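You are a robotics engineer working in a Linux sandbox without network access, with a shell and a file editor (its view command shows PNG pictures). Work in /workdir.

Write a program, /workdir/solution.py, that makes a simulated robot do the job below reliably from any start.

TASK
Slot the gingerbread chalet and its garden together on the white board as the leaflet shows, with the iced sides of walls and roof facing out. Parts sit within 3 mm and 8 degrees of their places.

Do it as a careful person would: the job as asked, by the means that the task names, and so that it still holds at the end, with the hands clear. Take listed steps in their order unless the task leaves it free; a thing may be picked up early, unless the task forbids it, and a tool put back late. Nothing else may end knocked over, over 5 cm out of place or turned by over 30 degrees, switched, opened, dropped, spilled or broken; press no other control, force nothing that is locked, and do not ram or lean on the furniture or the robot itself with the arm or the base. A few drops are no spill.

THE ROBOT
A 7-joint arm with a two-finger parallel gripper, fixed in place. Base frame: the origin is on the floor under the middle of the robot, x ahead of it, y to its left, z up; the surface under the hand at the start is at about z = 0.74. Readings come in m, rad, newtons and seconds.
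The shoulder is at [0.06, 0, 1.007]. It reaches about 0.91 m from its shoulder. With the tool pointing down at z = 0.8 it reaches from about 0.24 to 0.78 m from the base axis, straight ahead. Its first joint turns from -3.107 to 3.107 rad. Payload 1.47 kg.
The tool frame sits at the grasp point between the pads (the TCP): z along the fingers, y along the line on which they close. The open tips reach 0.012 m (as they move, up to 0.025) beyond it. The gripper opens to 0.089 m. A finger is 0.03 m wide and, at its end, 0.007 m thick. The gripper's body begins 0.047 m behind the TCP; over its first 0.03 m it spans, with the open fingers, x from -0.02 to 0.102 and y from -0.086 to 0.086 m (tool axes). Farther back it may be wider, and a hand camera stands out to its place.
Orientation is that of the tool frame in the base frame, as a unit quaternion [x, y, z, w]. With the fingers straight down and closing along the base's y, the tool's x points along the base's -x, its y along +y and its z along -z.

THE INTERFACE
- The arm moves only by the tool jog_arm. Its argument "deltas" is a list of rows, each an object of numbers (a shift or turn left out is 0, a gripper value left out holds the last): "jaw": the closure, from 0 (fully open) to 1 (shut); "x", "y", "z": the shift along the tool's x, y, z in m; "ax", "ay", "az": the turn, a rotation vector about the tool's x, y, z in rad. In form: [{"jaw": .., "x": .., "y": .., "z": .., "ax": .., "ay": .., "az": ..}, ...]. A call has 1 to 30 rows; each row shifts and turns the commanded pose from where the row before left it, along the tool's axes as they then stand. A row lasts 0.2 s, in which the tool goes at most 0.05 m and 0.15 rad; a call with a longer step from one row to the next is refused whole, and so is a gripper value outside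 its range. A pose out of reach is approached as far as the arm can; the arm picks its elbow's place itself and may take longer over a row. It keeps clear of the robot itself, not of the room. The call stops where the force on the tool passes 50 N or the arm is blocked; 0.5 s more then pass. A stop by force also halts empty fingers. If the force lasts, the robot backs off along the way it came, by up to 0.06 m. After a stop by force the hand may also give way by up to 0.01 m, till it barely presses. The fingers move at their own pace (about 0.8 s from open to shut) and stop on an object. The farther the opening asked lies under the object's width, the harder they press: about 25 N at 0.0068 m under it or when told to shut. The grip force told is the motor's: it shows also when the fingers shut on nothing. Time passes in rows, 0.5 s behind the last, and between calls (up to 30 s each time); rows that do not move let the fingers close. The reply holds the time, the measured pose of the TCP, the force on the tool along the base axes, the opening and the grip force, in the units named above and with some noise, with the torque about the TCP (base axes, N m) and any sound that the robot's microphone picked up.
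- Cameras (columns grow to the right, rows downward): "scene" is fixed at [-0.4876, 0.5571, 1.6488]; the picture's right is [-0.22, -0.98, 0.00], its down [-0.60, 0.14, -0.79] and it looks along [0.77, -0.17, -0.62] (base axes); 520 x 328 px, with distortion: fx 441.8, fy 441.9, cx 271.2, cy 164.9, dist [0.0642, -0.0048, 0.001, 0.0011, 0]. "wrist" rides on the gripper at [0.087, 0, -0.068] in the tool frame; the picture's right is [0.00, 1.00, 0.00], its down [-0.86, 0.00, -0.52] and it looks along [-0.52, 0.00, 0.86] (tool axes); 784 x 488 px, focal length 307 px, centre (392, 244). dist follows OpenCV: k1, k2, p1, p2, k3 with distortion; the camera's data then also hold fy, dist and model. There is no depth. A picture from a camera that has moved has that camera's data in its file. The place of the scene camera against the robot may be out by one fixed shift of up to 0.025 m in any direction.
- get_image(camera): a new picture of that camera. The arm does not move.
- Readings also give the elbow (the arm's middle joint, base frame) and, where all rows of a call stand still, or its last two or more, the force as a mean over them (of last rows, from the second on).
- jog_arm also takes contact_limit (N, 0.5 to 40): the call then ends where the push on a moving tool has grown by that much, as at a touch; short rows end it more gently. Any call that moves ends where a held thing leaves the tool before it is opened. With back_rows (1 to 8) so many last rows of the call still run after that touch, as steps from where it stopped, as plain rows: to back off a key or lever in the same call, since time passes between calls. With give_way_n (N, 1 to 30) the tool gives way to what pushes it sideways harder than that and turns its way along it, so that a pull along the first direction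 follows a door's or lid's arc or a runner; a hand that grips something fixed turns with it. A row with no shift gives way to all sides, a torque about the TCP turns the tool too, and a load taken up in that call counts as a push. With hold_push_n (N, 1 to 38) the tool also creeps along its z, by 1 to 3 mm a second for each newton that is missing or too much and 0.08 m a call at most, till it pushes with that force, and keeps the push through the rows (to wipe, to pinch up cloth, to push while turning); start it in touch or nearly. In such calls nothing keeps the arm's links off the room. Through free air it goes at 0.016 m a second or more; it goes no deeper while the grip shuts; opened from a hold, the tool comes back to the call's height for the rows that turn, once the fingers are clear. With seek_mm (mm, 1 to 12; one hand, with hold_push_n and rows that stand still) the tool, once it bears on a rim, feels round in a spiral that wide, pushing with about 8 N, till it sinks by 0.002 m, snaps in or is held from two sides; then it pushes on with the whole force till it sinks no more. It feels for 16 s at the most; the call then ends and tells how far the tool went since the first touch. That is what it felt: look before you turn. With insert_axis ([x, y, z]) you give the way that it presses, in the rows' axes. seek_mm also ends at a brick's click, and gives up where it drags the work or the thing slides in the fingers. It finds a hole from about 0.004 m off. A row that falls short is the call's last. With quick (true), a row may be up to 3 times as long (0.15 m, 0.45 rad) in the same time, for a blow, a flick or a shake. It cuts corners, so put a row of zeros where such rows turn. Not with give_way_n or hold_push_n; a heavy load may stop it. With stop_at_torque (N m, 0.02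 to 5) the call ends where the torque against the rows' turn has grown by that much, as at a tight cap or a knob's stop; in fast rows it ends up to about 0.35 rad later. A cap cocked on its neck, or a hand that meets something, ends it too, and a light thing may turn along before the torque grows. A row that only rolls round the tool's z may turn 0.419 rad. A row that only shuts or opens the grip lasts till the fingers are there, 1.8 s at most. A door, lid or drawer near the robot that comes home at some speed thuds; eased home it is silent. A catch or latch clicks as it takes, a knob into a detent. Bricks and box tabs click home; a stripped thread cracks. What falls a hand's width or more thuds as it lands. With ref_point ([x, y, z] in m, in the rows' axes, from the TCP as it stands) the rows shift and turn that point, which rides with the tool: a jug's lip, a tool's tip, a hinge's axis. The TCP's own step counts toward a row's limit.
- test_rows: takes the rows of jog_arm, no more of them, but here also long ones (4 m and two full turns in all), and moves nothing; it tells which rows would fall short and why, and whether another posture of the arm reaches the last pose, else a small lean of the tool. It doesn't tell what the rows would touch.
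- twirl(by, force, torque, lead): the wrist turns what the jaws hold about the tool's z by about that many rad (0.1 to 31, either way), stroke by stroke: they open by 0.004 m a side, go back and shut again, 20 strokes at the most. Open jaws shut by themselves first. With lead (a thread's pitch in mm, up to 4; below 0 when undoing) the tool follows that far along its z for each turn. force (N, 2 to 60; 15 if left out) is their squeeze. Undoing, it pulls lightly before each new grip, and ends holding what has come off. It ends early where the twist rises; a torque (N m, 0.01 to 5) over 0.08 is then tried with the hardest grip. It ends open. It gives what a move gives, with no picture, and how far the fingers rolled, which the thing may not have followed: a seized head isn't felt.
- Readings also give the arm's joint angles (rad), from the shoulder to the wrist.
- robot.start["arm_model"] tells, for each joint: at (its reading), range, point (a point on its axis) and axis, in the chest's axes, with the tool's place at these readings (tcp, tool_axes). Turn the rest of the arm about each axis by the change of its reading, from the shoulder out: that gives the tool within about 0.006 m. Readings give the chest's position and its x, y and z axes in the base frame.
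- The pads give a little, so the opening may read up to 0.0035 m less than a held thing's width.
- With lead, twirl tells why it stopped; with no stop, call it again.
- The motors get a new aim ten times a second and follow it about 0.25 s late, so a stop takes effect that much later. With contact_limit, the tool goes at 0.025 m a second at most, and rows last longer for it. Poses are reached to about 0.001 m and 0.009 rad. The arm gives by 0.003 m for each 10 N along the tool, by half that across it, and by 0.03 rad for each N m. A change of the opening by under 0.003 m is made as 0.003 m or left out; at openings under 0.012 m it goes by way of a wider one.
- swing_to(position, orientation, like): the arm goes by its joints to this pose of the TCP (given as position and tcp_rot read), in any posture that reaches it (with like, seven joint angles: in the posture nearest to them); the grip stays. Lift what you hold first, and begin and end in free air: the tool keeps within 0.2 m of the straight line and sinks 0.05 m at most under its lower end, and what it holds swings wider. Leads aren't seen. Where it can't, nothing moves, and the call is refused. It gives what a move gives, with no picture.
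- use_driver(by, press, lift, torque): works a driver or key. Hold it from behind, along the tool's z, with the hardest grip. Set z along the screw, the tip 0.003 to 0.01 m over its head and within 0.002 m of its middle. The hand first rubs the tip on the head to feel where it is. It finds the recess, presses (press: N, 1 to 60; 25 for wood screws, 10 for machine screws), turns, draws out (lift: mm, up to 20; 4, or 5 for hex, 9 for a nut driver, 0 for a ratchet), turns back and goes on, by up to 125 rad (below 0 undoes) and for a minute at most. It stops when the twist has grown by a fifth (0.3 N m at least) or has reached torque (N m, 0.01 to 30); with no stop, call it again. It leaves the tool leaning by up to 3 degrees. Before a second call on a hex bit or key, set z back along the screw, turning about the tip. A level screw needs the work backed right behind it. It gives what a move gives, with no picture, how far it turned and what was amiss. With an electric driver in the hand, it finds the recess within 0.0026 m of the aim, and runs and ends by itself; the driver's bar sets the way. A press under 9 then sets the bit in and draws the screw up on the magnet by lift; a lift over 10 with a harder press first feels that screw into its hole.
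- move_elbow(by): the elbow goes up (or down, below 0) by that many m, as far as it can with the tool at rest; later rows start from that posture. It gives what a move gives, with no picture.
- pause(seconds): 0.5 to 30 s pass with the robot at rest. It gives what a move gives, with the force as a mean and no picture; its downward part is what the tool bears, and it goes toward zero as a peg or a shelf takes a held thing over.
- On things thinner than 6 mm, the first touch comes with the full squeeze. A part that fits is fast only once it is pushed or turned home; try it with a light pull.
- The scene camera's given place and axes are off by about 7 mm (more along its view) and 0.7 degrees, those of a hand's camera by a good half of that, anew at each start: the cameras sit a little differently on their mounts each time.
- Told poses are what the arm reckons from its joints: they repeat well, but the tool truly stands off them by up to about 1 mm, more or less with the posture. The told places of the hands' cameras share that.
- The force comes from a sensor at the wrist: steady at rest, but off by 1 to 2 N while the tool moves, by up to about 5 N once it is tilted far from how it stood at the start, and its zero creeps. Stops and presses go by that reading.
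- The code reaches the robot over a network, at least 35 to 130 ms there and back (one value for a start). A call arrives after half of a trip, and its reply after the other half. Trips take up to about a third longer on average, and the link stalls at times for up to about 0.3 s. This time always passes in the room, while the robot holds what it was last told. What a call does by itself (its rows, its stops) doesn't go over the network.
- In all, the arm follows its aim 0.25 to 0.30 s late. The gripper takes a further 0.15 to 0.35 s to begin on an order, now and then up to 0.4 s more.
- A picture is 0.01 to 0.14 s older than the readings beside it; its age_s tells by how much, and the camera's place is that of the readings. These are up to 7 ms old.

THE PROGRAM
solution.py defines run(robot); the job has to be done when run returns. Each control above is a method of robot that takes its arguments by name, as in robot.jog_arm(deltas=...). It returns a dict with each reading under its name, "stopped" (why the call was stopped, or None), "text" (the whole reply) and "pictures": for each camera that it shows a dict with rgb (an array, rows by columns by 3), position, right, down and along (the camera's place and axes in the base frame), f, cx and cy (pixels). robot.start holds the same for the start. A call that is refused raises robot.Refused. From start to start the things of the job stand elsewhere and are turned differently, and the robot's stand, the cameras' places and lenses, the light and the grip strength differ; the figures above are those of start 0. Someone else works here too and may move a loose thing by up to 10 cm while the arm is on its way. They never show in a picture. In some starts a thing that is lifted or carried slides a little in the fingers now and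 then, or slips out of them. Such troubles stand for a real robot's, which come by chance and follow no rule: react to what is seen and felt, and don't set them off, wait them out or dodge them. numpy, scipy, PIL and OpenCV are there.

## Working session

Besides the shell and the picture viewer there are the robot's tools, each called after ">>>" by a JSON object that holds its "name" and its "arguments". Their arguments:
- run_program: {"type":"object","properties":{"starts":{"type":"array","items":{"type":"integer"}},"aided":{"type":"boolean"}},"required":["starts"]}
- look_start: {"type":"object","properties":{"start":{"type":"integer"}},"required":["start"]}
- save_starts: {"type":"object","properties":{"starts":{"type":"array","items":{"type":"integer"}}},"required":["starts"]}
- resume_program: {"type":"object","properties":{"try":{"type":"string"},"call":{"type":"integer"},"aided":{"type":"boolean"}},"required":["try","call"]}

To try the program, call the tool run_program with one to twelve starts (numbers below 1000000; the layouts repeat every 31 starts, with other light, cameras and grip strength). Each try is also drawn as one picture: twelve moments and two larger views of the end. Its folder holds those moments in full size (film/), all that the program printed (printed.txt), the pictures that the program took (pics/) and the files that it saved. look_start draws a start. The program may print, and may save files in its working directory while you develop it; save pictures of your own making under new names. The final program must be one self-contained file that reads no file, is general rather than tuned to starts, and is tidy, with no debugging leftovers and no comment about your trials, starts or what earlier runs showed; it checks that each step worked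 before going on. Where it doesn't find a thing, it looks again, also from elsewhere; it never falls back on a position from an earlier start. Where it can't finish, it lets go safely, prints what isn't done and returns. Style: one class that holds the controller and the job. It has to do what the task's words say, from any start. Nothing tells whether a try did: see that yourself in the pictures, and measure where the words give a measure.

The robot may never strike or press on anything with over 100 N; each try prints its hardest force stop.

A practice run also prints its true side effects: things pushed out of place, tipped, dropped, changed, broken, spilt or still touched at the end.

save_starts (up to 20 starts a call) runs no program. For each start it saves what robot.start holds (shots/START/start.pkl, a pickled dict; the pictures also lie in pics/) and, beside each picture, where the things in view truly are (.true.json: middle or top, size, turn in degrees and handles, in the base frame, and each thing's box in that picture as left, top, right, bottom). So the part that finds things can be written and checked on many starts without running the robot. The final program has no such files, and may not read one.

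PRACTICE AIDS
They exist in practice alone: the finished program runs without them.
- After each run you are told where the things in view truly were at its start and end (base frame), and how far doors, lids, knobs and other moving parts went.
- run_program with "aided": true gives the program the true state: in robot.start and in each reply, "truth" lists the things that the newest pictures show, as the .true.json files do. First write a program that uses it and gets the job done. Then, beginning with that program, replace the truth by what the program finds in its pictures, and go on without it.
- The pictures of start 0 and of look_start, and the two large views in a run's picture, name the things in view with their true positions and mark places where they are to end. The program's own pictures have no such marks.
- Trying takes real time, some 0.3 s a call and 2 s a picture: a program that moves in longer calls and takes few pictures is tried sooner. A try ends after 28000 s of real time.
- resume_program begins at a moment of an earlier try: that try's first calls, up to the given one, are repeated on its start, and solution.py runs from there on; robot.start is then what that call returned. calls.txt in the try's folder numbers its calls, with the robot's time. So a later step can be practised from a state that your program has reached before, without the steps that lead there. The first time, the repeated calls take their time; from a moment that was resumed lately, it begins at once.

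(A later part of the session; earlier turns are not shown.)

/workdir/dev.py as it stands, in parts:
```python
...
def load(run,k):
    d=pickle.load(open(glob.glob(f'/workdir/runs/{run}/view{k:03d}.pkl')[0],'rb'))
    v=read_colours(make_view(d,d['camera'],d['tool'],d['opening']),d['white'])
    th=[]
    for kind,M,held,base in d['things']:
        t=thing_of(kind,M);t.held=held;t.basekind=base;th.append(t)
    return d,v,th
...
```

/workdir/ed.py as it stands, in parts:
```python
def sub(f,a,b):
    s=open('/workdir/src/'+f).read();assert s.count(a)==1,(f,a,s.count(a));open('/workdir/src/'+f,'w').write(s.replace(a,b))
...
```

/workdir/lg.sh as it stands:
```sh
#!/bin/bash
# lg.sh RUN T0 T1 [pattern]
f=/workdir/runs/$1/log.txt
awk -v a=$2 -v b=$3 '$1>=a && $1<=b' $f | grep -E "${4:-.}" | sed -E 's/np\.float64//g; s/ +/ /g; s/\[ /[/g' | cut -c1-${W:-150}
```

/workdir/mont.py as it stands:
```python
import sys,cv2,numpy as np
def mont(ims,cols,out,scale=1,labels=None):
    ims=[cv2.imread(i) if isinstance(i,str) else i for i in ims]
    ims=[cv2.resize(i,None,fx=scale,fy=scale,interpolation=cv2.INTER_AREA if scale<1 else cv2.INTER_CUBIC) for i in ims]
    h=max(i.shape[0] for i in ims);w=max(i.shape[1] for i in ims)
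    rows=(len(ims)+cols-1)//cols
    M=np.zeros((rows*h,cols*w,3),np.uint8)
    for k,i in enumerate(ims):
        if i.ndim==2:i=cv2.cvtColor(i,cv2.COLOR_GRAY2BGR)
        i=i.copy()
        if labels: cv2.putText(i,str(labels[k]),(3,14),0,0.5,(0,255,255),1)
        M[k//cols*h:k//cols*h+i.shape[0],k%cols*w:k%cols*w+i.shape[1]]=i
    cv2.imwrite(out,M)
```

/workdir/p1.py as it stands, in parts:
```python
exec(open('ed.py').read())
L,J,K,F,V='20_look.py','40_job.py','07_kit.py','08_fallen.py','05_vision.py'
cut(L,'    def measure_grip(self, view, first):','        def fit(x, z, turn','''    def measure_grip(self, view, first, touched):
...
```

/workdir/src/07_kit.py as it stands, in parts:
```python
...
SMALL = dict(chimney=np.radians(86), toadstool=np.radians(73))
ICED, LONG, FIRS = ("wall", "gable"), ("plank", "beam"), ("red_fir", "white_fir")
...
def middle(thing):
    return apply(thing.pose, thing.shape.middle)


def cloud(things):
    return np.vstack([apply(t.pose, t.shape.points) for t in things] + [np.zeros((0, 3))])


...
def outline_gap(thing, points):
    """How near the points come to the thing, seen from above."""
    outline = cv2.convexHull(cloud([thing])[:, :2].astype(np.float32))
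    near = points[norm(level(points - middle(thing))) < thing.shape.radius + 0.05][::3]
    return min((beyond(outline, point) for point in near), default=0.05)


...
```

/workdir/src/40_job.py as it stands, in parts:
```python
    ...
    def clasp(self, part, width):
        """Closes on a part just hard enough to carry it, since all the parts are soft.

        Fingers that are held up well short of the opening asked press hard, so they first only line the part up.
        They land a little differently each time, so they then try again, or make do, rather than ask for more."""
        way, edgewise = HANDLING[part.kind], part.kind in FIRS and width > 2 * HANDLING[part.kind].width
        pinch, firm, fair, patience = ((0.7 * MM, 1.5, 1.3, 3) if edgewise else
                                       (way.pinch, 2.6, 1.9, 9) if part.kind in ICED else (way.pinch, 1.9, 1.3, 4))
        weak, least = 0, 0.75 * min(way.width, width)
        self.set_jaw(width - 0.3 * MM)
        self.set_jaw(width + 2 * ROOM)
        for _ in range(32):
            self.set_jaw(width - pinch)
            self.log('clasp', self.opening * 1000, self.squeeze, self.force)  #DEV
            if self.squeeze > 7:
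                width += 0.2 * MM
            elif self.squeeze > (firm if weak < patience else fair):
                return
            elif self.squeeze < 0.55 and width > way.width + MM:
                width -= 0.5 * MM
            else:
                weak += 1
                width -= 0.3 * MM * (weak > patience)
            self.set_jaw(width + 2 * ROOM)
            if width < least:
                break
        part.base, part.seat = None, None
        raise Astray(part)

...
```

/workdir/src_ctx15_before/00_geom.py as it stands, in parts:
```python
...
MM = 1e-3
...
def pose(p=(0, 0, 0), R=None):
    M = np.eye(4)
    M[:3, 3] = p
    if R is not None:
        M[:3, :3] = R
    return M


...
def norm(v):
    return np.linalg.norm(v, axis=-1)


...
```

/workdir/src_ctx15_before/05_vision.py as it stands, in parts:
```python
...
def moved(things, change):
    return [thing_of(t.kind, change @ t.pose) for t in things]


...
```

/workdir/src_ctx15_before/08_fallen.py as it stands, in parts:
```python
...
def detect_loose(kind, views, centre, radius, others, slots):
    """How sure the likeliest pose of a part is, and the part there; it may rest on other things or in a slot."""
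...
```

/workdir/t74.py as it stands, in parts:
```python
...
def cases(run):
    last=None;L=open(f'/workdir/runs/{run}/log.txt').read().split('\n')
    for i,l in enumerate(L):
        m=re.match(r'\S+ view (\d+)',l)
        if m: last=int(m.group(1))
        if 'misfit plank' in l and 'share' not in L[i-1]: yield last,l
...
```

```bash
cd /workdir && W=170 ./lg.sh 057_start366 640 1520 'DRAG|confirm|track plank|PLAN|EARLY|pick'; cat src/30_plan.py
```

```text
651.8 DRAG [-0.02 0.01 0. ]
670.3 track plank [-0.1 0.29 -0.11 0.37 -0.38 -2.64] 141 0.65 0.72 True
712.5 confirm plank 1.13 [0.45 0.2 0.75] [-0. -0.2 0.98] err [0.2 0.3 2.7] tilt 0 yaw 38.0 None
712.5 DRAG [-0.02 -0.01 0. ]
753.1 track plank [-0.29 0.43 -0.12 0.3 -0.41 -2.01] 141 0.71 0.72 True
801.1 confirm plank 1.13 [0.41 0.12 0.75] [-0.01 -0.2 0.98] err [0.6 -0.5 2.8] tilt 0 yaw 32.0 None
801.1 DRAG [-0.02 -0. 0. ]
841.5 track plank [-0.2 0.2 -0.14 0.31 -0.49 -0.86] 141 0.69 0.69 True
887.8 confirm plank 1.15 [0.43 0.2 0.75] [-0.01 -0.2 0.98] err [0.4 -0.4 2.8] tilt 0 yaw 38.0 None
887.8 DRAG [-0.02 -0.01 0. ]
928.7 track plank [0.09 -0.23 -0.07 0.28 -0.53 -3.38] 146 0.52 0.73 False
928.7 track plank [0.14 -0.22 0.01 0.27 -0.55 -3.22] 146 0.56 0.74 True
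976.3 confirm plank 1.12 [0.4 0.12 0.75] [-0.01 -0.19 0.98] err [-0.1 -0.8 2.6] tilt 0 yaw 32.0 None
976.3 DRAG [-0.02 -0.01 0. ]
1016.7 track plank [-0.05 0.16 0.01 0.42 -0.45 -1.49] 143 0.71 0.74 True
1060.2 confirm plank 1.15 [0.42 0.19 0.75] [-0.01 -0.2 0.98] err [0.3 -0.6 2.7] tilt 0 yaw 38.0 None
1060.2 DRAG [-0.02 -0.01 0. ]
1101.0 track plank [0. -0.38 -0.33 0.15 -0.85 -3.42] 146 0.88 0.81 True
1140.1 confirm plank 1.1 [0.39 0.11 0.74] [-0. 0. 1.] err [0.1 0.3 0.4] tilt 0 yaw 32.0 None
1140.1 PLAN plank 3.17 6.0 [0. -0. 0.03 3.14 -0. 0. ] board
1173.3 track plank [-0.17 0.18 -0.45 -0.08 -0.46 -5.65] 198 0.89 0.84 True
1173.3 pick err [0. 0. -0.] tilt 0 yaw 32.0
1178.6 track plank [-0.11 -0.26 0.29 -0.06 0.22 0.81] 192 0.87 0.86 True
1178.6 pick err [0.3 0.1 0.3] tilt 0 yaw 32.0
1215.3 DRAG [-0.02 -0.01 0. ]
1229.6 track plank [-0.22 0.04 -0.13 0.4 -0.32 -2.15] 141 0.76 0.74 True
1270.6 confirm plank 1.15 [0.4 0.18 0.75] [-0. -0.2 0.98] err [0.2 0.3 2.8] tilt 0 yaw 38.0 None
1270.6 DRAG [-0.02 -0.01 0. ]
1314.3 track plank [-0.12 0.05 -0.38 -0.04 -0.99 -3.03] 146 0.77 0.7 True
1354.3 confirm plank 1.15 [0.39 0.18 0.75] [-0.01 -0.21 0.98] err [0.4 -0.5 2.8] tilt 0 yaw 38.0 None
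1354.3 DRAG [-0.02 -0.01 0. ]
1394.9 track plank [0.17 -0.22 -0.18 0.25 -0.92 -4.42] 148 0.75 0.74 True
1435.1 confirm plank 1.14 [0.38 0.17 0.75] [-0.01 -0.2 0.98] err [0.6 -0.2 2.7] tilt 0 yaw 38.0 None
1435.1 DRAG [-0.02 -0.01 0. ]
1475.8 track plank [-0.18 -0.07 -0.44 -0.2 -0.84 -4.27] 146 0.69 0.7 True
1517.7 confirm plank 1.14 [0.36 0.16 0.74] [-0. 0. 1.] err [0.7 0.3 0.4] tilt 0 yaw 38.0 None
1517.7 PLAN plank 3.17 6.0 [0. 0. 0.03 3.14 -0. 0. ] board

    # ------------------------------------------------------------------ planning

    def outline_with(self, extra):
        """The outline, seen from above, round the things, the places where planks lay and some extra points."""
        points = np.vstack([cloud(self.things)[::5], *extra] + [spot[:3, 3] for spot in self.vacant])
        return cv2.convexHull(points[:, :2].astype(np.float32))

    def clear_area(self):
        """The area between the robot and the things, where nothing unknown stands."""
        return self.outline_with([SHOULDER])

    def crowding(self, M, opening, points, axis, least):
        """A cost for the hand's nearness to the points as it comes along the axis; infinite if it won't fit."""
        low = hand_corners(M, opening)[:, 2] - self.table
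        if low.min() < 0.5 * MM or low[16:].min() < 4 * MM:
            return np.inf
        gap = 1.0
        for back in [0 * axis, 0.015 * axis, 0.04 * axis] + [SLANT * axis + 0.03 * UP] * int(axis[2] < 0.95):
            gap = min(gap, clearance(shifted(M, back), opening, points))
            if gap < least:
                return np.inf
        return (max(0.0, 4 * MM - gap) / (2 * MM)) ** 2

    def comes_free(self, part, axis):
        """Whether nothing hangs over a part in this direction; straight up, only other parts can."""
        points, normals = np.moveaxis(part.shape.faces, 1, 0)
        points = apply(part.pose, spread_out(points[normals @ part.pose[:3, :3].T @ axis > 0.2], 60)) + 6 * MM * axis
        others = [t for t in without(self.things, [part]) if t.kind in HANDLING or axis[2] < 0.999]
        return unhidden(middle(part) + axis, points, others).all()

    def takes(self, part, options):
        """Those of the grips that have room to take the part and to draw it out, roughly the best first."""
        area, around = self.clear_area(), cloud(self.things)
        around = around[norm(around - middle(part)) < 0.18]
        straight = [upward(part)] * int(upward(part)[2] > 0.6 and self.comes_free(part, upward(part)))
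        options = [(cost + strain(M) + trespass(M, area) + repetition(M, self.blocked), M, width)
                   for cost, M, width in options]
        options = [option for option in options if option[0] < np.inf]
        for cost, M, width in sorted(options, key=lambda option: option[0]):
            backward = M[2, 2] > -0.9 if part.kind in SMALL else upward(part)[2] < 0.95
            for axis in straight + [-M[:3, 2]] * int(backward):
                crowding = self.crowding(M, width + 2 * ROOM, around, axis, MM)
                if crowding < np.inf and self.comes_free(part, axis):
                    grip = inv(M) @ part.pose
                    yield Record(part=part, cost=cost, crowding=crowding, grip=grip, width=width, axis=axis)
                    break

    def best_takes(self, part, options):
        return sorted(itertools.islice(self.takes(part, options), 12), key=lambda take: take.cost + take.crowding)

    def plan(self, part, base, seats):
        """The best way to take the part to one of the seats of the board or rack, or None."""
        way, area, scene = HANDLING[part.kind], self.clear_area(), cloud(without(self.things, [part]))
        turns = [np.eye(3)] if part.kind in ICED else spins(part.kind)[::2 if part.kind == "toadstool" else 1]
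        ends = []
        for place in seats:
            frame = base.pose @ place
            near = scene[(norm(scene - frame[:3, 3]) < 0.2) & (scene[:, 2] > frame[2, 3] - 0.04)]
            ends += [(place, pose(R=turn), frame, near) for turn in turns]
        best, least_rest = Record(cost=np.inf), 0.0
        for take in self.takes(part, () if part.face_down else grips(part)):
            if take.cost + least_rest >= best.cost:
                break
            puts = [frame @ turn @ inv(take.grip) for _, turn, frame, _ in ends]
            doubts = [6 if base is self.board else 2 * abs(put[:3, 1] @ base.pose[:3, 0]) for put in puts]
            totals = [take.cost + take.crowding + strain(put) + trespass(put, area) + steep(take) * doubt
                      for put, doubt in zip(puts, doubts)]
            for k in np.argsort(totals):
                place, turn, frame, near = ends[k]
                if totals[k] + least_rest >= best.cost:
                    break
                for short in np.arange(0, way.short + MM / 2, MM):
                    rest = self.crowding(shifted(puts[k], frame[:3, 2] * short), take.width + 2 * ROOM, near,
                                         frame[:3, 2], 0.4 * MM)
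                    if rest < np.inf:
                        rest = min(rest, 1.5) + 2.5 * short / way.entry
                        if totals[k] + rest < best.cost:
                            least_rest = 0.8 * rest if way.short else 0.0
                            best = Record(cost=totals[k] + rest, take=take, base=base, seat=place, turn=turn,
                                          short=short)
                        break
        return best if best.cost < np.inf else None

    def plan_parking(self, part):
        """The best way to stand a loose part in a free slot of a rack, or None."""
        return cheapest(self.plan(part, rack, slots) for rack, slots in self.free_slots(part.kind)
                        if slots and part.base is None)

    def plan_onward(self, part):
        """The best way to take a part to its seat, or else to a rack, out of which it comes more easily."""
        direct = self.plan(part, self.board, self.open_seats(part.kind))
        parking = self.plan_parking(part) if direct is None or direct.cost > 7.5 else None
        if parking:
            parking.cost += 4
        return cheapest([direct, parking])

    def prospect(self, part):
        """A cost for getting on with a loose part from where it is, straight away or else by lifting it out."""
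        if part.face_down:
            ways = [take.cost + take.crowding for take in self.takes(part, turning_grips(part))]
        else:
            ways = [plan.cost for plan in [self.plan_onward(part)] if plan]
        if ways:
            return min(ways)
        return next((25 + take.cost + take.crowding for take in self.takes(part, rough_grips(part))), np.inf)

    def spots(self, part):
        """Level frames on which a part may be laid: where planks lay before, or on the emptied rack of the walls."""
        racks = [t.pose for t in self.things if t.kind == "wall_rack" and len(self.group(t)) == 1 and part.kind in LONG]
        return [frame @ pose(R=rot(0, 0, k * PI / 4)) for frame in self.vacant + racks for k in range(8)]

    def room_to_lay(self, part, M, path, width):
        """A cost for laying the part at this pose with the hand on this path; infinite if there is no room."""
        laid, points, area = thing_of(part.kind, M), cloud(without(self.things, [part])), self.clear_area()
        points = points[norm(points - M[:3, 3]) < 0.25]
        cost = max(strain(put) + trespass(put, area) for put in path)
        beside = points[points[:, 2] > cloud([laid])[:, 2].min() + 2 * MM]
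        if cost == np.inf or outline_gap(laid, beside) < (0.03 if part.kind in SMALL else 0.01):
            return np.inf
        return cost + max(self.crowding(put, width + 2 * ROOM, points, UP, 0.5 * MM) for put in path)

    def plan_stopover(self, part, anyway):
        """A take, and a pose on a free spot from which the part goes on more easily; None if there is none."""
        start, onward = part.pose, None if anyway else self.plan_onward(part)
        best = (onward.cost - 2 if onward else np.inf, None)
        for take in self.best_takes(part, rough_grips(part))[:1 if onward else None]:
            loosed, laid = laying(take)
            for spot in self.spots(part):
                part.pose = spot @ laid
                cost = self.room_to_lay(part, spot @ loosed, [spot @ loosed @ inv(take.grip)], take.width)
                if cost < best[0]:
                    best = min(best, (cost + self.prospect(part), (take, spot @ loosed)), key=lambda option: option[0])
            part.pose = start
            if best[1]:
                return best[1]

    def plan_turnover(self, plank):
        """A take, a spot and the hand's path over it for turning a plank face up; None if there is none."""
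        for take in self.best_takes(plank, turning_grips(plank)):
            cost, spot = min(((self.room_to_lay(plank, spot, turning_path(spot), take.width), spot)
                              for spot in self.spots(plank)), key=lambda option: option[0], default=(np.inf, None))
            if cost < np.inf:
                return take, spot

    def small_ones_by(self, part, gap):
        """The loose small parts that stand on the part or within the gap of it."""
        return [t for t in without(self.things, [part])
                if t.kind in SMALL and t.base is None and outline_gap(part, cloud([t])) < gap]

    def neighbours(self, part):
        """The firs and loose small parts that may be in the way of taking a part, the nearest first."""
        firs = [t for t in without(self.things, [part]) if t.kind in FIRS and t.base is not self.board]
        gaps = [(outline_gap(part, cloud([t])), t) for t in firs + self.small_ones_by(part, 0.05)]
        return [t for gap, t in sorted(gaps, key=lambda entry: entry[0]) if gap < 0.05]

    def fingering(self, part, shift):
        """A pose, leaning as little as may be, in which the closed tips bear on a lying part.

        An edge on its middle slides it over the table; to get it off anything else, a corner hooks into a hole."""
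        skin, points, options = cloud([part]), cloud(without(self.things, [part])), []
        points = points[norm(points - middle(part)) < 0.36]
        yaw = np.arctan2(part.pose[1, 0] - part.pose[0, 1], part.pose[0, 0] + part.pose[1, 1])
        holes = HOLES.get(part.kind, []) * int(part.pose[2, 2] > 0.7 and part.pose[2, 3] > self.table + 3 * MM)
        leans = np.radians(np.arange(15 if holes else 10, 55, 5))
        for along, pitch in list(itertools.product(holes, (0.3, -0.3))) or [(0.0, 0.0)]:
            spot = middle(part) + along * MM * part.pose[:3, 0]
            spot[2] = skin[norm(level(skin - spot)) < 9 * MM, 2].max()
            for turn, lean in itertools.product(np.arange(8) * PI / 4, np.r_[leans, -leans]):
                R = downward(yaw + turn) @ rot(lean, 0, 0) @ rot(0, pitch, 0)
                tips = hand_corners(pose(R=R), 0.0)[:16]
                M = pose(spot - tips[tips[:, 2] < tips[:, 2].min() + MM].mean(0), R)
                options.append((abs(lean) + 1.5 * abs(np.sin(turn)) + strain(shifted(M, UP * 0.02)), M))
        best = (np.inf, None)
        for cost, M in sorted(options, key=lambda option: option[0]):
            for share, axis in ((0, -M[:3, 2]), (0.5, -M[:3, 2]), (1, UP)):
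                if cost < best[0]:
                    cost += self.crowding(shifted(M, share * shift), 0.0, points, axis, 2 * MM)
            best = min(best, (cost, M), key=lambda option: option[0])
        return best[1]

    def plan_drag(self, part):
        """A shift over free ground, among the other things, that makes a lying part easier to take; or None."""
        start, points, heights = part.pose, cloud(without(self.things, [part])), cloud([part])[:, 2]
        if heights.max() > self.table + 0.045 or np.ptp(heights) > 0.028:
            return None
        points = points[(points[:, 2] > heights.min() + 2 * MM) & (points[:, 2] < heights.max() + 4 * MM)]
        inward, best = unit(level(SHOULDER - middle(part))), (self.prospect(part) - 1, None)
        least, ground, flat = min(outline_gap(part, points), 0.008), self.outline_with([]), start
        if part.kind in LONG and 0.7 < start[2, 2] < 0.995:
            flat = shifted(resting(part.kind, rot(0, 0, np.arctan2(start[1, 0], start[0, 0]))).pose,
                           np.r_[middle(part)[:2], self.table])
        for angle in sorted(np.arange(-7, 9) * PI / 8, key=abs):
            for steps in range(1, 13):
                shift = 0.01 * steps * rot(0, 0, angle) @ inward
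                part.pose = shifted(start, shift)
                if outline_gap(part, points) < least - MM or beyond(ground, middle(part)) > 0 or 0.15 * steps > best[0]:
                    break
                part.pose = shifted(flat, shift)
                cost = self.prospect(part) + 0.15 * steps if steps % 2 == 0 else np.inf
                part.pose = start
                if cost < best[0] and self.fingering(part, shift) is not None:
                    best = (cost, shift)
        part.pose = start
        return best[1]
```

```bash
cd /workdir && cat src/08_fallen.py; W=170 ./lg.sh 057_start366 0 215 'confirm|search'; cat dev.py | head -60
```

```text
def relief(things, centre, cells):
    """The heights of the things' tops on a square grid about a point of the table."""
    points = cloud(things)
    index = np.round((points[:, :2] - centre[:2]) / CELL).astype(int) + cells
    near = ((index >= 0) & (index <= 2 * cells)).all(1)
    heights = np.full((2 * cells + 1, 2 * cells + 1), centre[2], np.float32)
    np.maximum.at(heights, tuple(index[near].T), points[near, 2])
    return cv2.morphologyEx(heights, cv2.MORPH_CLOSE, np.ones((5, 5), np.uint8))


def settled(part, ground, centre, radius, most_lean):
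    """Frames in which a part that is given about its middle comes to rest on the things of the ground."""
    places = grid_around(centre, round(radius / 2 / CELL) * 2 * CELL, 2 * CELL).swapaxes(0, 1)
    span, border = 2 * len(places) - 1, int(part.shape.radius / CELL) + 2
    windows = np.lib.stride_tricks.sliding_window_view(relief(ground, centre, span // 2 + border), (span, span))
    points = cloud([part])
    points = spread_out(points[points[:, 2] < -1.5 * MM], 90)
    if part.kind in LONG:
        yaws, leans = np.arange(48) * PI / 48, itertools.product(LEANS, LEANS[:7])
    elif abs(part.pose[2, 2]) < 0.9:
        on_edge = part.kind in FIRS and abs(part.pose[2, 1]) < 0.5
        yaws = np.arange(0, 2 * PI, 0.007 / part.shape.radius)
        leans = itertools.product(LEANS[:1 if on_edge else 5], repeat=2)
    else:
        yaws, leans = np.arange(0, 2 * PI / HANDLING[part.kind].spins, 0.007 / part.shape.radius), [(0, 0)]
    leans = sorted((lean for lean in leans if norm(lean) < most_lean), key=norm)
    frames = np.tile(np.eye(4), (len(yaws), *places.shape[:2], 1, 1))
    frames[..., :3, 3] = places + UP
    for frame, yaw in zip(frames, yaws):
        for pitch, roll in leans:
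            R = rot(0, 0, yaw) @ rot(0, pitch, 0) @ rot(roll, 0, 0)
            turned = (points @ R.T).astype(np.float32)
            i, j = np.round(turned[:, :2] / CELL).astype(int).T + border
            height = (windows[i, j, ::2, ::2] - turned[:, 2, None, None]).max(0)
            lower = height < frame[..., 2, 3] - 0.3 * MM
            frame[lower, :3, :3], frame[lower, 2, 3] = R, height[lower]
    return frames[:, norm(places - centre) < radius].reshape(-1, 4, 4)


def fit_loose(part, frame, views, others):
    """Fits a part from a frame near its own; it counts as level unless it fits clearly better askew."""
    def refine(start, tilt, widths):
        return fit_edges(moved([part], start), start, views, [3 * MM] * 3 + [tilt, tilt, 0.1], widths, others)

    askew = refine(refine(frame, 0.1, [5 * MM, 3 * MM, 1.5 * MM]).frame, 0.1, [3 * MM, 1.5 * MM])
    up = askew.frame[:3, 2]
    if up[2] < (0.9 if part.kind in SMALL else 0.992 if part.kind in FIRS else 0.999):
        return askew
    flat = refine(pose(askew.frame[:3, 3], rot(np.cross(up, UP)) @ askew.frame[:3, :3]), 0.004, [3 * MM, 1.5 * MM])
    return flat if flat.support > askew.support - 0.08 else askew


def own_colour(things, frames, views, hiding=None):
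    """The share of the things' faces that show their colours: the only sign where the ground is as brown."""
    inner, outer = probes(things, 120, 0.0)
    return colour_scores((inner, outer[:0]), frames, views, hiding) + 0.5


def likely_frames(kind, views, shown, centre, radius, others):
    """Pairs of a part given about its middle and a frame in which the colours suggest that it has come to rest."""
    near = [t for t in others if norm(level(middle(t) - centre)) < radius + t.shape.radius + SHAPES[kind].radius]
    low = [t for t in near if cloud([t])[:, 2].max() < centre[2] + 0.035]
    grounds = [(low, 1.0), (near, 1.0), (near, 0.28)][:1 if len(low) == len(near) else 3 if kind in LONG else 2]
    for turn, (ground, most_lean) in itertools.product(RESTS.get(kind, []), grounds):
        part = thing_of(kind, pose(-rot(turn) @ SHAPES[kind].middle, rot(turn)))
        frames = settled(part, ground, centre, radius, most_lean)
        if kind in SMALL and ground is near:
            score = (own_colour([part], frames, views) - 0.5) * (frames[:, 2, 3] > centre[2] + ROOF)
        else:
            score = colour_scores(probes([part], 70, 5 * MM), frames, shown)
        if kind == "plank":
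            dots = np.swapaxes(frames[:, :3, :3] @ DOTS.T + frames[:, :3, 3:], 1, 2)
            red = np.hstack([pixels(view.looks, project(view, dots)[0], RED) for view in shown])
            score += 0.5 * red.clip(0).sum(1) / ((red >= 0).sum(1) + 1)
        for other in (t for t in others if t.kind == kind):
            score[norm(frames[:, :3, 3] - middle(other)) < 7 * MM] = 0
        for _ in range(12):
            frame = frames[score.argmax()]
            if score.max() < 0.05:
                break
            score[(norm(frames[:, :3, 3] - frame[:3, 3]) < 7 * MM) & (abs(frames[:, :3, 0] @ frame[:3, 0]) > 0.95)] = 0
            yield part, frame


def detect_loose(kind, views, centre, radius, others, slots):
    """How sure the likeliest pose of a part is, and the part there; it may rest on other things or in a slot."""
    def judge(part, frame):
        fit = fit_loose(part, frame, views, others)
        things = moved([part], fit.frame)
        evidence = merit(things, shown, others, fit)
        if kind in SMALL and fit.frame[2, 3] > centre[2] + ROOF:
            evidence = max(evidence, own_colour(things, np.eye(4)[None], views, [things + others, others])[0] - 0.57)
        new = not any(same(things[0], t) for t in others)
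        score = new * min(1.0, 2 * evidence / LEAST_MERIT[kind]) * fit.support / (0.68 if kind in FIRS else 0.72)
        return Record(score=score, things=things, part=part, frame=fit.frame)

    shown, upright = [discounting(view, others) for view in views], thing_of(kind, pose(-SHAPES[kind].middle))
    starts = [(upright, slot @ inv(upright.pose)) for slot in slots]
    tries = [judge(*start) for start in starts + list(likely_frames(kind, views, shown, centre, radius, others))]
    best = max(tries, key=lambda found: found.score, default=Record(score=0.0, things=None))
    if 0.5 < best.score < 1.15:
        turns = [(0.4, 0, 0), (-0.4, 0, 0), (0, 0.25, 0), (0, -0.25, 0)] + [(PI / 2, 0, 0)] * (kind in LONG)
        tries = [best] + [judge(best.part, best.frame @ pose(R=rot(turn))) for turn in turns]
        best = max(tries, key=lambda found: found.score)
    return best.score, best.things
39.0 search wall_rack 2.25 [0.09 0.55 0.75]
39.0 search fir_rack 2.36 [0.43 0.56 0.75]
39.0 search plank 1.29 [0.49 0.27 0.74]
39.0 search plank 1.2 [0.53 0.31 0.74]
74.6 confirm plank 1.16 [0.53 0.31 0.74] [-0. 0. 1.] err [-0.2 -0.5 -0.1] tilt 0 yaw 37.0 None
74.6 search plank 1.2 [0.46 0.19 0.74]
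97.2 confirm plank 1.1 [0.46 0.19 0.75] [-0. -0.2 0.98] err [0.2 0.3 2.7] tilt 0 yaw 39.0 None
97.2 search plank 1.18 [0.43 0.13 0.74]
122.0 confirm plank 1.1 [0.43 0.13 0.75] [-0.01 -0.2 0.98] err [0.8 -0.2 3. ] tilt 0 yaw 32.0 None
122.0 search beam 1.23 [0.62 0.39 0.75]
147.6 confirm beam 1.15 [0.62 0.39 0.75] [-0. -0. 1.] err [0.8 0. 0.3] tilt 0 yaw -66.0 None
147.6 search chimney 1.75 [0.36 0.72 0.75]
176.1 confirm chimney 1.25 [0.36 0.72 0.75] [-1. 0. 0.07] err [0.9 0.4 -1.1] tilt 86 yaw 43.0 None
176.1 search toadstool 1.3 [0.46 0.39 0.76]
209.2 confirm toadstool 1.14 [0.46 0.39 0.76] [0. -0. 1.] err [0.1 -0. -0.2] tilt 0 yaw 91.0 None
import pickle,sys,glob,time
exec(compile(''.join(open(_f).read() for _f in sorted(glob.glob('/workdir/src/*.py'))),'/workdir/solution.py','exec'))
from mont import mont
np.set_printoptions(precision=2,suppress=True,linewidth=170)
def overlay(view,things,s=2,gain=1.3,mask=True,crop=None,others=()):
    im=view.rgb[...,::-1].astype(float)*gain
    if mask: im[~view.seen]+=[40,0,0]
    im=cv2.resize(np.clip(im,0,255).astype(np.uint8),None,fx=s,fy=s,interpolation=cv2.INTER_CUBIC)
    if things:
        p,d,o=visible_edges(view,things,others);u=project(view,p)[0]
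        for a,oo in zip(u,norm(o)>0): cv2.circle(im,tuple(np.round(((a+.5)*s-.5)*16).astype(int)),12,(255,255,0) if oo else (255,0,255),-1,cv2.LINE_AA,4)
    if crop is not None:
        c=project(view,apply(things[0].pose,things[0].shape.middle))[0]*s
        im=cv2.getRectSubPix(im,crop,tuple(map(float,np.round(c))))
    return im
KIND={'gingerbread board':'board','gingerbread side wall':'wall','gingerbread gable':'gable','gingerbread roof plank':'plank','sugar ridge beam':'beam','red-dotted fir half':'red_fir','white-dotted fir half':'white_fir','gingerbread chimney':'chimney','marzipan toadstool':'toadstool'}
def T(kind,M): return Record(kind=kind,shape=SHAPES[kind],pose=M)
def true_things(truth):
    out=[]
    for t in truth:
        k=KIND.get(t['name'])
        if k is None: continue
        R=rot(0,0,np.radians(t['yaw']+(90 if k in('plank','beam') else 0)))
        th=T(k,pose(np.array(t['centre'])-R@SHAPES[k].middle,R));th.tilt=t['tilt'];th.centre=np.array(t['centre']);out.append(th)
    return out
def old(n,x=None):
    P=pickle.load(open('/workdir/runs/'+n+'.pkl','rb'))
    return P
def survey(n):
    d=pickle.load(open(glob.glob(f'/workdir/runs/*_start{n}/survey.pkl')[-1],'rb'))
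    th=true_things(d['truth']);B=th[0]
    told=[ChaletBuilder.told_camera(P) for P in d['pics']]
    V=[make_view(P,c,P['tool'],P['opening']) for P,c in zip(d['pics'],told)]
    S=[]
    for v in V:
        r=fit_edges([B],B.pose,[v],[.01]*3+[.02]*3,[.014,.007,.003,.001]);r=fit_edges(moved([B],r.change),r.frame,[v],[.02]*3+[.05]*3,[.001,.001]);r.seen=inv(v.camera)@r.frame
        if r.count>120 and r.support>.6:S.append((v.camera,r))
    X,M,res=hand_eye(S,B.pose)
    for v in V: v.camera=v.camera@X
    d['X']=X;d['res']=res;d['dB']=untwist(inv(B.pose)@M);B.pose=M
    return d,th,V
STARTS=[8,14,33,34,35,38,40,43,47,53]
def old(n):
    P=pickle.load(open('/workdir/runs/'+n+'.pkl','rb'));x=np.load('/workdir/x1.npy');B=T('board',np.load('/workdir/B1.npy'))
    v=make_view(P,ChaletBuilder.told_camera(P)@twist(x[:6]))
    r=fit_edges([B],v.camera,[v],[.0007]*3+[.002]*3,[.002,.001])
    if r.count>40: v.camera=inv(r.change)@v.camera
    return v
def back(v,uv,z):
    d=v.camera[:3,:3]@np.r_[(np.array(uv)-v.centre)/v.f,1];return v.camera[:3,3]+d*(z-v.camera[2,3])/d[2]
def lying(v,foot,top,z0,z1=None):
    a,b=back(v,foot,z0),back(v,top,z1 or z0);z=unit(b-a);x=unit(np.cross(UP,z));return pose(a,np.c_[x,np.cross(z,x),z])
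def refit(t,V,spread=[.003]*3+[.05]*3,widths=[.003,.002,.001,.001],others=()):
    r=fit_edges([t],t.pose,V,spread,widths,others);t.pose=r.frame;return r
def with_racks(th):
    w=[t for t in th if t.kind=='wall'][0];f=[t for t in th if t.kind=='red_fir'][0]
    return th+[T('wall_rack',w.pose@pose([0,.0675,0])),T('fir_rack',f.pose@pose([.145,0,0]))]
def load(run,k):
    d=pickle.load(open(glob.glob(f'/workdir/runs/{run}/view{k:03d}.pkl')[0],'rb'))
    v=read_colours(make_view(d,d['camera'],d['tool'],d['opening']),d['white'])
```

```bash
cd /workdir && cat src/05_vision.py
```

```text
def make_view(picture, camera, hand=None, opening=FULL):
    """A picture with its camera's pose; what the fingers hide is marked as unseen."""
    rgb, f, centre = picture["rgb"], picture["f"], np.array([picture["cx"], picture["cy"]])
    if picture.get("dist") is not None:
        lens = np.array([[f, 0, centre[0]], [0, picture.get("fy", f), centre[1]], [0, 0, 1]])
        rgb = cv2.undistort(rgb, lens, np.array(picture["dist"], float))
    view = Record(rgb=rgb, camera=camera, f=f, centre=centre, looks=None,
                  smooth=cv2.GaussianBlur(rgb.astype(np.float32), (0, 0), 0.6))
    hidden = np.zeros(rgb.shape[:2], np.uint8)
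    for box in hand_boxes(opening)[:8] if hand is not None else ():
        corners = project(view, apply(hand, list(itertools.product(*box.T))))[0]
        cv2.fillConvexPoly(hidden, cv2.convexHull(np.round(corners).astype(np.int32)), 1)
    hidden[[0, -1]] = hidden[:, [0, -1]] = 1
    view.seen = cv2.dilate(hidden, np.ones((5, 5), np.uint8)) == 0
    return view


def project(view, points):
    q = apply(inv(view.camera), points)
    depth = np.maximum(q[..., 2], 1e-3)
    return view.f * q[..., :2] / depth[..., None] + view.centre, depth


def pixels(image, uv, *channel):
    """The nearest pixels; places off the picture give its rim."""
    column, row = (np.clip(uv[..., k] + 0.5, 0, image.shape[1 - k] - 1).astype(np.int32) for k in (0, 1))
    return image[(row, column, *channel)]


def unhidden(eye, points, things):
    """Which of the points have a free line to the eye."""
    free, rays = np.ones(len(points), bool), unit(points - eye)
    for thing in things:
        back = inv(thing.pose)
        near = free & (norm(np.cross(rays, apply(thing.pose, thing.shape.middle) - eye)) < thing.shape.radius + MM)
        for solid in thing.shape.solids if near.any() else ():
            free[near] &= ~blocked(solid, apply(back, eye), apply(back, points[near]))
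    return free


def in_sight(view, points, things):
    """Which of the points the view shows, with these things in the way."""
    return pixels(view.seen, project(view, points)[0]) & unhidden(view.camera[:3, 3], points, things)


def visible_edges(view, things, others=()):
    """Samples of the edges that the view shows: point, direction, and the outward normal if on an outline."""
    eye = view.camera[:3, 3]
    e = np.vstack([t.shape.edges @ t.pose[:3, :3].T + np.outer([1, 0, 0, 0], t.pose[:3, 3]) for t in things])
    sight = unit(eye - e[:, 0])
    front = (sight[:, None] * e[:, 2:]).sum(2) > 0
    outline, normal, corner = front[:, 0] != front[:, 1], np.cross(sight, e[:, 1]), e[:, 2] + e[:, 3]
    keep = (outline | (front.all(1) & ((e[:, 2] * e[:, 3]).sum(1) < 0.6))) & (norm(normal) > 0.25)
    keep[keep] = in_sight(view, (e[:, 0] + 0.1 * MM * corner)[keep], list(things) + list(others))
    outward = unit(normal) * (np.sign((normal * corner).sum(1)) * outline)[:, None]
    return e[keep, 0], e[keep, 1], outward[keep]


def edge_matches(view, points, directions, width):
    """The strongest colour steps across each edge, within a width in metres or a few pixels."""
    uv, depth = project(view, points)
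    along = unit(project(view, points + 0.1 * MM * directions)[0] - uv)
    across = along[:, ::-1] * [-1, 1]
    reach = float(np.clip(width * view.f / np.median(depth), 2.0, 30.0))
    steps = np.arange(-np.ceil(reach) - 1, np.ceil(reach) + 1.1, 0.5)
    line = uv[:, None] + steps[:, None] * across[:, None]
    profile = sum(cv2.remap(view.smooth, (line + s * along[:, None]).astype(np.float32), None, cv2.INTER_CUBIC)
                  for s in (-1.0, 0.0, 1.0)) / 3
    change = profile[:, 2:] - profile[:, :-2]
    grey = change.mean(2)
    slope = np.sqrt(grey ** 2 + 2 * ((change - grey[..., None]) ** 2).sum(2))
    a, b, c = slope[:, :-2], slope[:, 1:-1], slope[:, 2:]
    strength = b / (profile[:, 2:-2].mean(2) + 40) * (b > a) * (b >= c) * pixels(view.seen, line[:, 2:-2])
    offset = steps[2:-2] + 0.25 * (a - c) / np.minimum(a - 2 * b + c, -1e-6)
    best = np.argsort(-strength, 1)[:, :4]
    strength, offset = np.take_along_axis(strength, best, 1), np.take_along_axis(offset, best, 1)
    return Record(across=across, reach=reach, weight=np.clip((strength - 0.025) / 0.1, 0, 1),
                  found=(uv * across).sum(1)[:, None] + np.clip(offset, -99, 99))


def moved(things, change):
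    return [thing_of(t.kind, change @ t.pose) for t in things]


def fit_edges(things, frame, views, spread, widths, others=()):
    """Moves the things together with a frame until their edges lie on those in the views.

    The spread says how far each of the frame's six coordinates is expected to be off.  Outlines may look
    a little swollen or shrunk, which must not be taken for nearness."""
    now, swell, stiffness = frame, 0.0, np.diag(np.r_[spread, 0.3 * MM] ** -2.0)
    information, hits = stiffness, []
    for width in widths:
        sets = []
        for view in views:
            points, directions, outward = visible_edges(view, moved(things, now @ inv(frame)), others)
            if len(points) >= 8:
                sorts = np.c_[norm(outward) > 0, np.abs(directions @ now[:3, 1]) > 0.7]
                match = edge_matches(view, points + swell * outward, directions, width)
                sets.append((view, apply(inv(now), points), outward @ now[:3, :3], sorts, match))
        for narrowing in (0.6, 0.5, 0.4, 0.3, 0.25, 0.25):
            information, pull, hits = stiffness.copy(), -stiffness @ np.r_[untwist(inv(frame) @ now), swell], []
            for view, local, side, sorts, match in sets:
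                uv, depth = project(view, apply(now, local + swell * side))
                miss = match.found - (uv * match.across).sum(1)[:, None]
                sigma = max(narrowing * match.reach, 0.55)
                weight = match.weight * np.exp(-0.5 * (miss / sigma) ** 2)
                hits.append(np.c_[weight.max(1) > 0.1, sorts])
                weight /= (weight.sum(1, keepdims=True) + 0.25) * sigma ** 2 * 4
                slope = np.c_[view.f * match.across, -((uv - view.centre) * match.across).sum(1)] / depth[:, None]
                slope = slope @ view.camera[:3, :3].T @ now[:3, :3]
                slope = np.c_[slope, np.cross(local, slope), (slope * side).sum(1)]
                information += slope.T @ (slope * weight.sum(1)[:, None])
                pull += slope.T @ (weight * miss).sum(1)
            step = np.linalg.solve(information, pull)
            now, swell = now @ twist(step[:6]), swell + step[6]
    hit, outline, crosswise = np.vstack(hits + [np.zeros((0, 3), bool)]).T
    return Record(frame=now, change=now @ inv(frame), covariance=np.linalg.inv(information)[:6, :6],
                  swell=swell,  #DEV
                  count=int(outline.sum()), support=hit[outline].sum() / (outline.sum() + 3),
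                  crosswise=hit[crosswise].sum() / (crosswise.sum() + 1))


def hand_eye(sightings, board):
    """The camera's error on its mount and the board's pose, from (told camera, fit of the board) pairs."""
    wobble = np.diag(np.square([0.5 * MM] * 3 + [0.002] * 3))
    weights = [np.linalg.cholesky(np.linalg.inv(fit.covariance + wobble)).T for _, fit in sightings]

    def misfit(x):
        rows = [w @ untwist(inv(told @ twist(x[:6]) @ fit.seen) @ board @ twist(x[6:]))
                for w, (told, fit) in zip(weights, sightings)]
        return np.r_[np.concatenate(rows), x[:3] / 0.01, x[3:6] / 0.02, x[9:11] / 0.001]

    x = least_squares(misfit, np.zeros(12), loss="soft_l1", f_scale=2.0, x_scale=MM).x
    return twist(x[:6]), board @ twist(x[6:]), np.abs(misfit(x)[:-8]).reshape(-1, 6).max(1)


def chroma(rgb):
    tone = np.log(rgb + 5.0)
    return tone[..., :2] - tone[..., 1:]


def white_of(view):
    """The tint of the brightest things in a view that holds the board."""
    blue = view.smooth[..., 2]
    return np.median(chroma(view.smooth[blue >= np.percentile(blue, 92)]), 0)


def read_colours(view, white):
    """Notes how much each pixel looks like each of the materials."""
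    def ramp(x, low, high):
        return np.clip((x - low) / (high - low), 0, 1)

    rgb = cv2.GaussianBlur(view.smooth, (0, 0), 0.7)
    a, b = np.moveaxis(chroma(rgb) - white, 2, 0)
    view.looks = np.dstack([ramp(a + b, 0.8, 1.1) * ramp(b, 0.22, 0.42),
                            ramp(a + b, 0.3, 0.14) * ramp(rgb.mean(2), 45, 80),
                            ramp(b - a, 0.45, 0.85),
                            ramp(a - b, 0.35, 0.65) * ramp(rgb[..., 0], 35, 65),
                            ramp(a + b, 0.42, 0.55) * ramp(a + b, 1.05, 0.85)]).astype(np.float32)
    view.looks[~view.seen] = -1
    return view


def discounting(view, things):
    """The view with no say on a colour wherever one of the things accounts for that colour."""
    looks = view.looks.copy()
    for thing in things:
        uv, depth = project(view, apply(thing.pose, thing.shape.edges[:, 0]))
        if depth.min() > 0.02:
            covered = cv2.fillConvexPoly(np.zeros(looks.shape[:2], np.uint8), cv2.convexHull(uv.astype(np.int32)), 1)
            covered = cv2.dilate(covered, np.ones((4, 4), np.uint8)) > 0
            for colour in set(thing.shape.face_colours):
                looks[covered, colour] = -1
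    return Record(**dict(vars(view), looks=looks))


def spread_out(rows, count):
    """So many of the rows, taken evenly from all of them."""
    return rows[(np.arange(min(count, len(rows))) * 0.6180339887 % 1 * len(rows)).astype(int)]


def probes(things, count, margin):
    """Points that should show a material's colour, and points just off the edges that should not."""
    inner, outer = [], []
    for t in things:
        R, f, e = t.pose[:3, :3].T, t.shape.faces, t.shape.edges[t.shape.outer]
        inner.append(np.c_[apply(t.pose, f[:, 0]), f[:, 1] @ R, f[:, 1] @ R, t.shape.face_colours])
        halo = e[:, 0] + margin * unit(e[:, 2] + e[:, 3])
        outer.append(np.c_[apply(t.pose, halo), e[:, 2] @ R, e[:, 3] @ R, t.shape.edge_colours[t.shape.outer]])
    inner, outer = np.vstack(inner), np.vstack(outer)
    return spread_out(inner[inner[:, 5] > -0.5], count), spread_out(outer, count)


def colour_score(samples, frames, views, hiding=None):
    """How well the colours in the views agree with the probes, for each of many frames."""
    totals = np.zeros((2, 2, len(frames)))
    for view in views:
        relative = (inv(view.camera) @ frames).astype(np.float32)
        eyes = -np.einsum("kij,ki->kj", relative[:, :3, :3], relative[:, :3, 3])
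        for total, rows, is_halo in zip(totals, samples, (False, True)):
            q = relative[:, :3, :3] @ rows[:, :3].T.astype(np.float32) + relative[:, :3, 3:]
            uv = np.moveaxis(view.f * q[:, :2] / np.maximum(q[:, 2:], 1e-3), 1, 2) + view.centre
            front = [eyes @ n.T > (rows[:, :3] * n).sum(1) for n in (rows[:, 3:6], rows[:, 6:9])]
            colours = rows[:, 9].astype(int)
            value = pixels(view.looks, uv, colours)
            used = (front[0] != front[1] if is_halo else front[0]) & (value >= 0)
            if hiding is not None:
                used[0] &= in_sight(view, apply(frames[0], rows[:, :3] + 0.2 * MM * rows[:, 3:6]), hiding[is_halo])
            weight = used * np.array([1, 0.5, 1, 1, 0.2])[colours]
            total += (weight * value).sum(1), weight.sum(1)
    (shown, inner), (spilt, outer) = totals
    doubt = 0.08 * len(samples[0])
    return shown / (inner + doubt) - (spilt + 0.25 * doubt) / (outer + 0.5 * doubt)


def colour_scores(samples, frames, views, hiding=None):
    batches = (frames[k:k + 3000] for k in range(0, len(frames), 3000))
    return np.concatenate([colour_score(samples, batch, views, hiding) for batch in batches])


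def level_frames(places, yaws):
    frames = np.tile(np.eye(4), (len(places), len(yaws), 1, 1))
    frames[..., :3, :3] = Rotation.from_rotvec(np.outer(yaws, UP)).as_matrix()
    frames[..., :3, 3] = places[:, None]
    return frames.reshape(-1, 4, 4)


def grid_around(centre, radius, step):
    span = np.arange(-radius, radius + step / 2, step)
    return centre + np.stack(np.meshgrid(span, span, [0.0]), -1)[:, :, 0]


def seeds(thing, views, centre, radius, step):
    """Places over which the views show a patch of the thing's colours that is not much wider than the thing."""
    places = grid_around(centre, radius, step)
    points = apply(thing.pose, thing.shape.points)
    lift = UP * (points[:, 2].max() - min(np.ptp(points[:, 2]) / 2, 8 * MM))
    wide = int((np.sort(np.ptp(points, axis=0))[1] * 1.4 + 12 * MM) / step) | 1
    colours = [RED] if RED in thing.shape.face_colours else list(set(thing.shape.face_colours))
    votes, count = 0.0, 0.5
    for view in views:
        value = pixels(view.looks, project(view, places + lift)[0])[..., colours]
        patch = cv2.morphologyEx(np.maximum(value, 0), cv2.MORPH_TOPHAT, np.ones((wide, wide), np.uint8))
        votes = votes + cv2.blur(np.atleast_3d(patch).max(2), (3, 3))
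        count = count + (value >= 0).all(2)
    share = (votes / count * (norm((places - SHOULDER)[..., :2]) < 0.91) * (norm(places - centre) < radius)).ravel()
    return places.reshape(-1, 3)[np.argsort(-share)[:min(2000, int((share > 0.2).sum()))]]


def colour_search(things, views, centre, radius, step, turns, keep):
    """Likely level frames for things that are given in such a frame, the best first."""
    anchor = apply(things[0].pose, things[0].shape.middle)
    if len(things) > 1 and radius < 0.2:
        anchor, places = things[-1].pose[:3, 3], grid_around(centre, radius, step).reshape(-1, 3)
        places = places[norm(places - centre) < radius]
    else:
        places = seeds(things[0], views, centre, radius, step)
    if not len(places):
        return []
    centring = pose(anchor * [-1, -1, 0])
    samples = probes(moved(things, centring), 70, 1.3 * step)
    turn_step = min(1.3 * step / norm(samples[1][:, :2]).max(), PI / 8)
    frames = level_frames(places, np.arange(0, 2 * PI / turns, turn_step))
    score = colour_scores(samples, frames, views)
    nudges = level_frames(grid_around(np.zeros(3), step, step / 2).reshape(-1, 3), np.linspace(-1, 1, 5) * turn_step)
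    samples, found = probes(moved(things, centring), 200, step), []
    while len(found) < keep and score.max() > 0.12:
        best = frames[score.argmax()]
        near = best @ nudges
        found.append(near[colour_score(samples, near, views).argmax()] @ centring)
        angle = np.arctan2(frames[:, 1, 0], frames[:, 0, 0]) - np.arctan2(best[1, 0], best[0, 0])
        score[(norm(frames[:, :2, 3] - best[:2, 3]) < max(3 * step, 0.35 * things[0].shape.radius))
              & (np.abs(wrap(angle * turns)) < turns * 0.5)] = 0
    return found


def merit(things, views, others, fit):
    """Edges and colours taken together: about 0.5 or more for a thing that is really there.

    A rack may have much the colour of the table; then its edges alone speak for it."""
    if things[-1].kind == "board":
        things, others = things[-1:], list(things[:-1]) + list(others)
    hiding = [list(things) + list(others), list(others)]
    margin = 3.5 * np.median([project(v, things[0].pose[:3, 3])[1] / v.f for v in views])
    score = fit.support * colour_score(probes(things, 250, max(margin, 3 * MM)), np.eye(4)[None], views, hiding)[0]
    return max(score, fit.support + fit.crosswise - 1) if things[-1].kind in RACKS else score


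def colour_share(thing, views, others):
    """How much of what the views show of a thing has the colours that it should have."""
    points, normals = np.moveaxis(thing.shape.faces, 1, 0)
    points, normals = apply(thing.pose, points + 0.2 * MM * normals), normals @ thing.pose[:3, :3].T
    looks = []
    for view in views:
        shown = ((unit(view.camera[:3, 3] - points) * normals).sum(1) > 0.2) & in_sight(view, points, [thing] + others)
        looks += list(pixels(view.looks, project(view, points[shown])[0], thing.shape.face_colours[shown]))
    return sum(looks) / max(len(looks), 1)


def thing_of(kind, M, base=None, seat=None):
    """A thing at a pose; base is the rack or board that it is slotted into, at its seat."""
    return Record(kind=kind, shape=SHAPES[kind], pose=M, base=base, seat=seat, face_down=False, faintness=0.0)


def resting(kind, R=np.eye(3)):
    """The part turned like that, with its middle over the origin and its lowest point at height zero."""
    shift = -R @ SHAPES[kind].middle
    shift[2] = -(SHAPES[kind].points @ R[2]).min()
    return thing_of(kind, pose(shift, R))


def detect(layout, views, centre, radius, others, keep, loose_height=1.5 * MM):
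    """Where the things of the layout, which keep together, may stand: (merit, frame), the best first."""
    step = np.clip(layout[0].shape.radius / 9, 4 * MM, 12 * MM)
    turns = 2 if layout[0].kind in ("plank", "beam", "board") and len(layout) == 1 else 1
    if layout[0].kind in ("chimney", "toadstool") and layout[0].pose[2, 2] > 0.99:
        turns = 4 if layout[0].kind == "chimney" else 16
    views, found = [discounting(view, others) for view in views], []
    for frame in colour_search(layout, views, centre, radius, step, turns, keep):
        things = moved(layout, frame)
        fit = fit_edges(things, frame, views, [step, step, loose_height, 0.004, 0.004, 0.1],
                        [step, step / 2, 1.5 * MM], others)
        found.append((merit(moved(things, fit.change), views, others, fit), fit.frame))
    return sorted(found, key=lambda entry: -entry[0])
```

```bash
cd /workdir && sed -n 60,80p dev.py; W=100 ./lg.sh 057_start366 74 1520 'view|confirm' | grep -B1 confirm | grep view | tr '\n' ';'; python3 - <<'EOF'
exec(open('/workdir/ed.py').read())
sub('08_fallen.py','''it counts as level unless it fits clearly better askew."""
''','''it counts as level unless it fits clearly better askew.

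    Its shadow can make a flat plank look rolled, which it cannot be unless something props it up."""
''')
sub('08_fallen.py','''    up = askew.frame[:3, 2]
    if up[2] < (0.9 if part.kind in SMALL else 0.992 if part.kind in FIRS else 0.999):
''','''    up, leaning = askew.frame[:3, 2], part.kind in LONG and propped(moved([part], askew.frame)[0], others)
    if up[2] < (0.999 if leaning else 0.992 if part.kind in FIRS else 0.9):
''')
sub('08_fallen.py','''def fit_loose(''','''def propped(part, others):
    """Whether something that is higher than the part's lowest point lies within its outline."""
    points = cloud(others)
    return outline_gap(part, points[points[:, 2] > cloud([part])[:, 2].min() + 2 * MM]) < 3 * MM


def fit_loose(''')
sub('40_job.py','''                                       (way.pinch, 2.6, 1.9, 9) if part.kind in ICED else (way.pinch, 1.9, 1.3, 4))
''','''                                       (way.pinch, 2.6, 1.9, 9) if way.width < 0.01 else (way.pinch, 1.9, 1.3, 4))
''')
EOF
head -30 t15.py
```

```text
    v=read_colours(make_view(d,d['camera'],d['tool'],d['opening']),d['white'])
    th=[]
    for kind,M,held,base in d['things']:
        t=thing_of(kind,M);t.held=held;t.basekind=base;th.append(t)
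    return d,v,th
def show(run,ks,s=2,crop=None,cols=2,model=True,gain=1.3):
    ims=[]
    for k in ks:
        d,v,th=load(run,k);im=overlay(v,th if model else [],s,gain,mask=False)
        if crop: im=im[int(crop[1]*s):int(crop[3]*s),int(crop[0]*s):int(crop[2]*s)]
        ims.append(im)
    mont(ims,cols,'/workdir/v/a.png',1,labels=list(ks))
74.6 view 12;97.2 view 16;122.0 view 20;147.6 view 24;176.1 view 28;209.2 view 32;712.5 view 73;801.1 view 78;887.8 view 83;976.3 view 88;1060.2 view 93;1140.1 view 98;1270.6 view 109;1354.3 view 114;1435.1 view 119;1517.7 view 124;exec(open('/workdir/dev.py').read())
C=[Record(**c) for c in pickle.load(open('cases.pkl','rb'))]
def setup(i):
    c=C[i];L=[load(c.run,k) for k in c.ks];return c,[l[1] for l in L],L[0][2]
if __name__=='__main__':
 for run in sys.argv[1:]:
  known=[]
  for i in [i for i,c in enumerate(C) if c.run=='027_start'+run]:
    c,V,th=setup(i);t0=time.time();ce=np.r_[c.tool[:2],th[0].pose[2,3]-.0165]
    s,T_=detect_loose(c.kind,V,ce,.14,th+known,[]);t1=time.time()
    e=norm(middle(T_[0])-c.truth['centre'])*1000 if T_ else -1
    if s>1: known+=T_;pickle.dump((T_[0].kind,T_[0].pose),open(f'/tmp/P{i}.pkl','wb'))
    s2=detect_loose(c.kind,V,ce,.14,th+known,[])[0] if s>1 else 0
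    print(i,c.kind[:2],c.truth['tilt'],f'{t1-t0:.0f}s s{s:.2f} e{e:.0f} tilt{np.degrees(np.arccos(min(1,T_[0].pose[2,2]))) if T_ else 0:.0f} next{s2:.2f}',end=' | ',flush=True)
```

```bash
cd /workdir && cat > t86.py <<'EOF'
exec(open('/workdir/dev.py').read())
for k,c in ((16,(.46,.19)),(20,(.43,.13)),(73,(.45,.2)),(78,(.41,.12)),(88,(.4,.12)),(109,(.4,.18)),(119,(.38,.17))):
    L=[load('057_start366',j) for j in range(k-3,k+1)];V=[l[1] for l in L];th=L[0][2]
    table=th[0].pose[2,3]-.0165;t0=time.time()
    s,T_=detect_loose('plank',V,np.r_[c,table],.06,th,[])
    tr=min((t for t in L[-1][0]['truth'] if 'plank' in t['name']),key=lambda t:norm(middle(T_[0])-t['centre']))
    print(k,f'{time.time()-t0:.0f}s',round(s,2),T_[0].pose[2,:3],(middle(T_[0])-tr['centre'])*1000)
EOF
python3 t86.py; python3 -c "
import pickle;print(sorted({c['run'] for c in pickle.load(open('/workdir/cases.pkl','rb'))}))"
```

```text
16 5s 1.1 [-0.  0.  1.] [0.13 0.37 0.11]
20 4s 1.09 [-0.  0.  1.] [ 0.81 -0.14  0.5 ]
73 9s 1.12 [-0.  0.  1.] [0.24 0.35 0.15]
78 5s 1.11 [-0.  0.  1.] [ 0.74 -0.36  0.67]
88 4s 1.07 [-0.  0.  1.] [-0.03 -0.62  0.11]
109 13s 1.15 [-0.  0.  1.] [0.22 0.39 0.07]
119 9s 1.08 [-0. -0.  1.] [ 0.59 -0.14  0.26]
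['027_start0', '027_start1', '027_start11', '027_start14', '027_start5']
```

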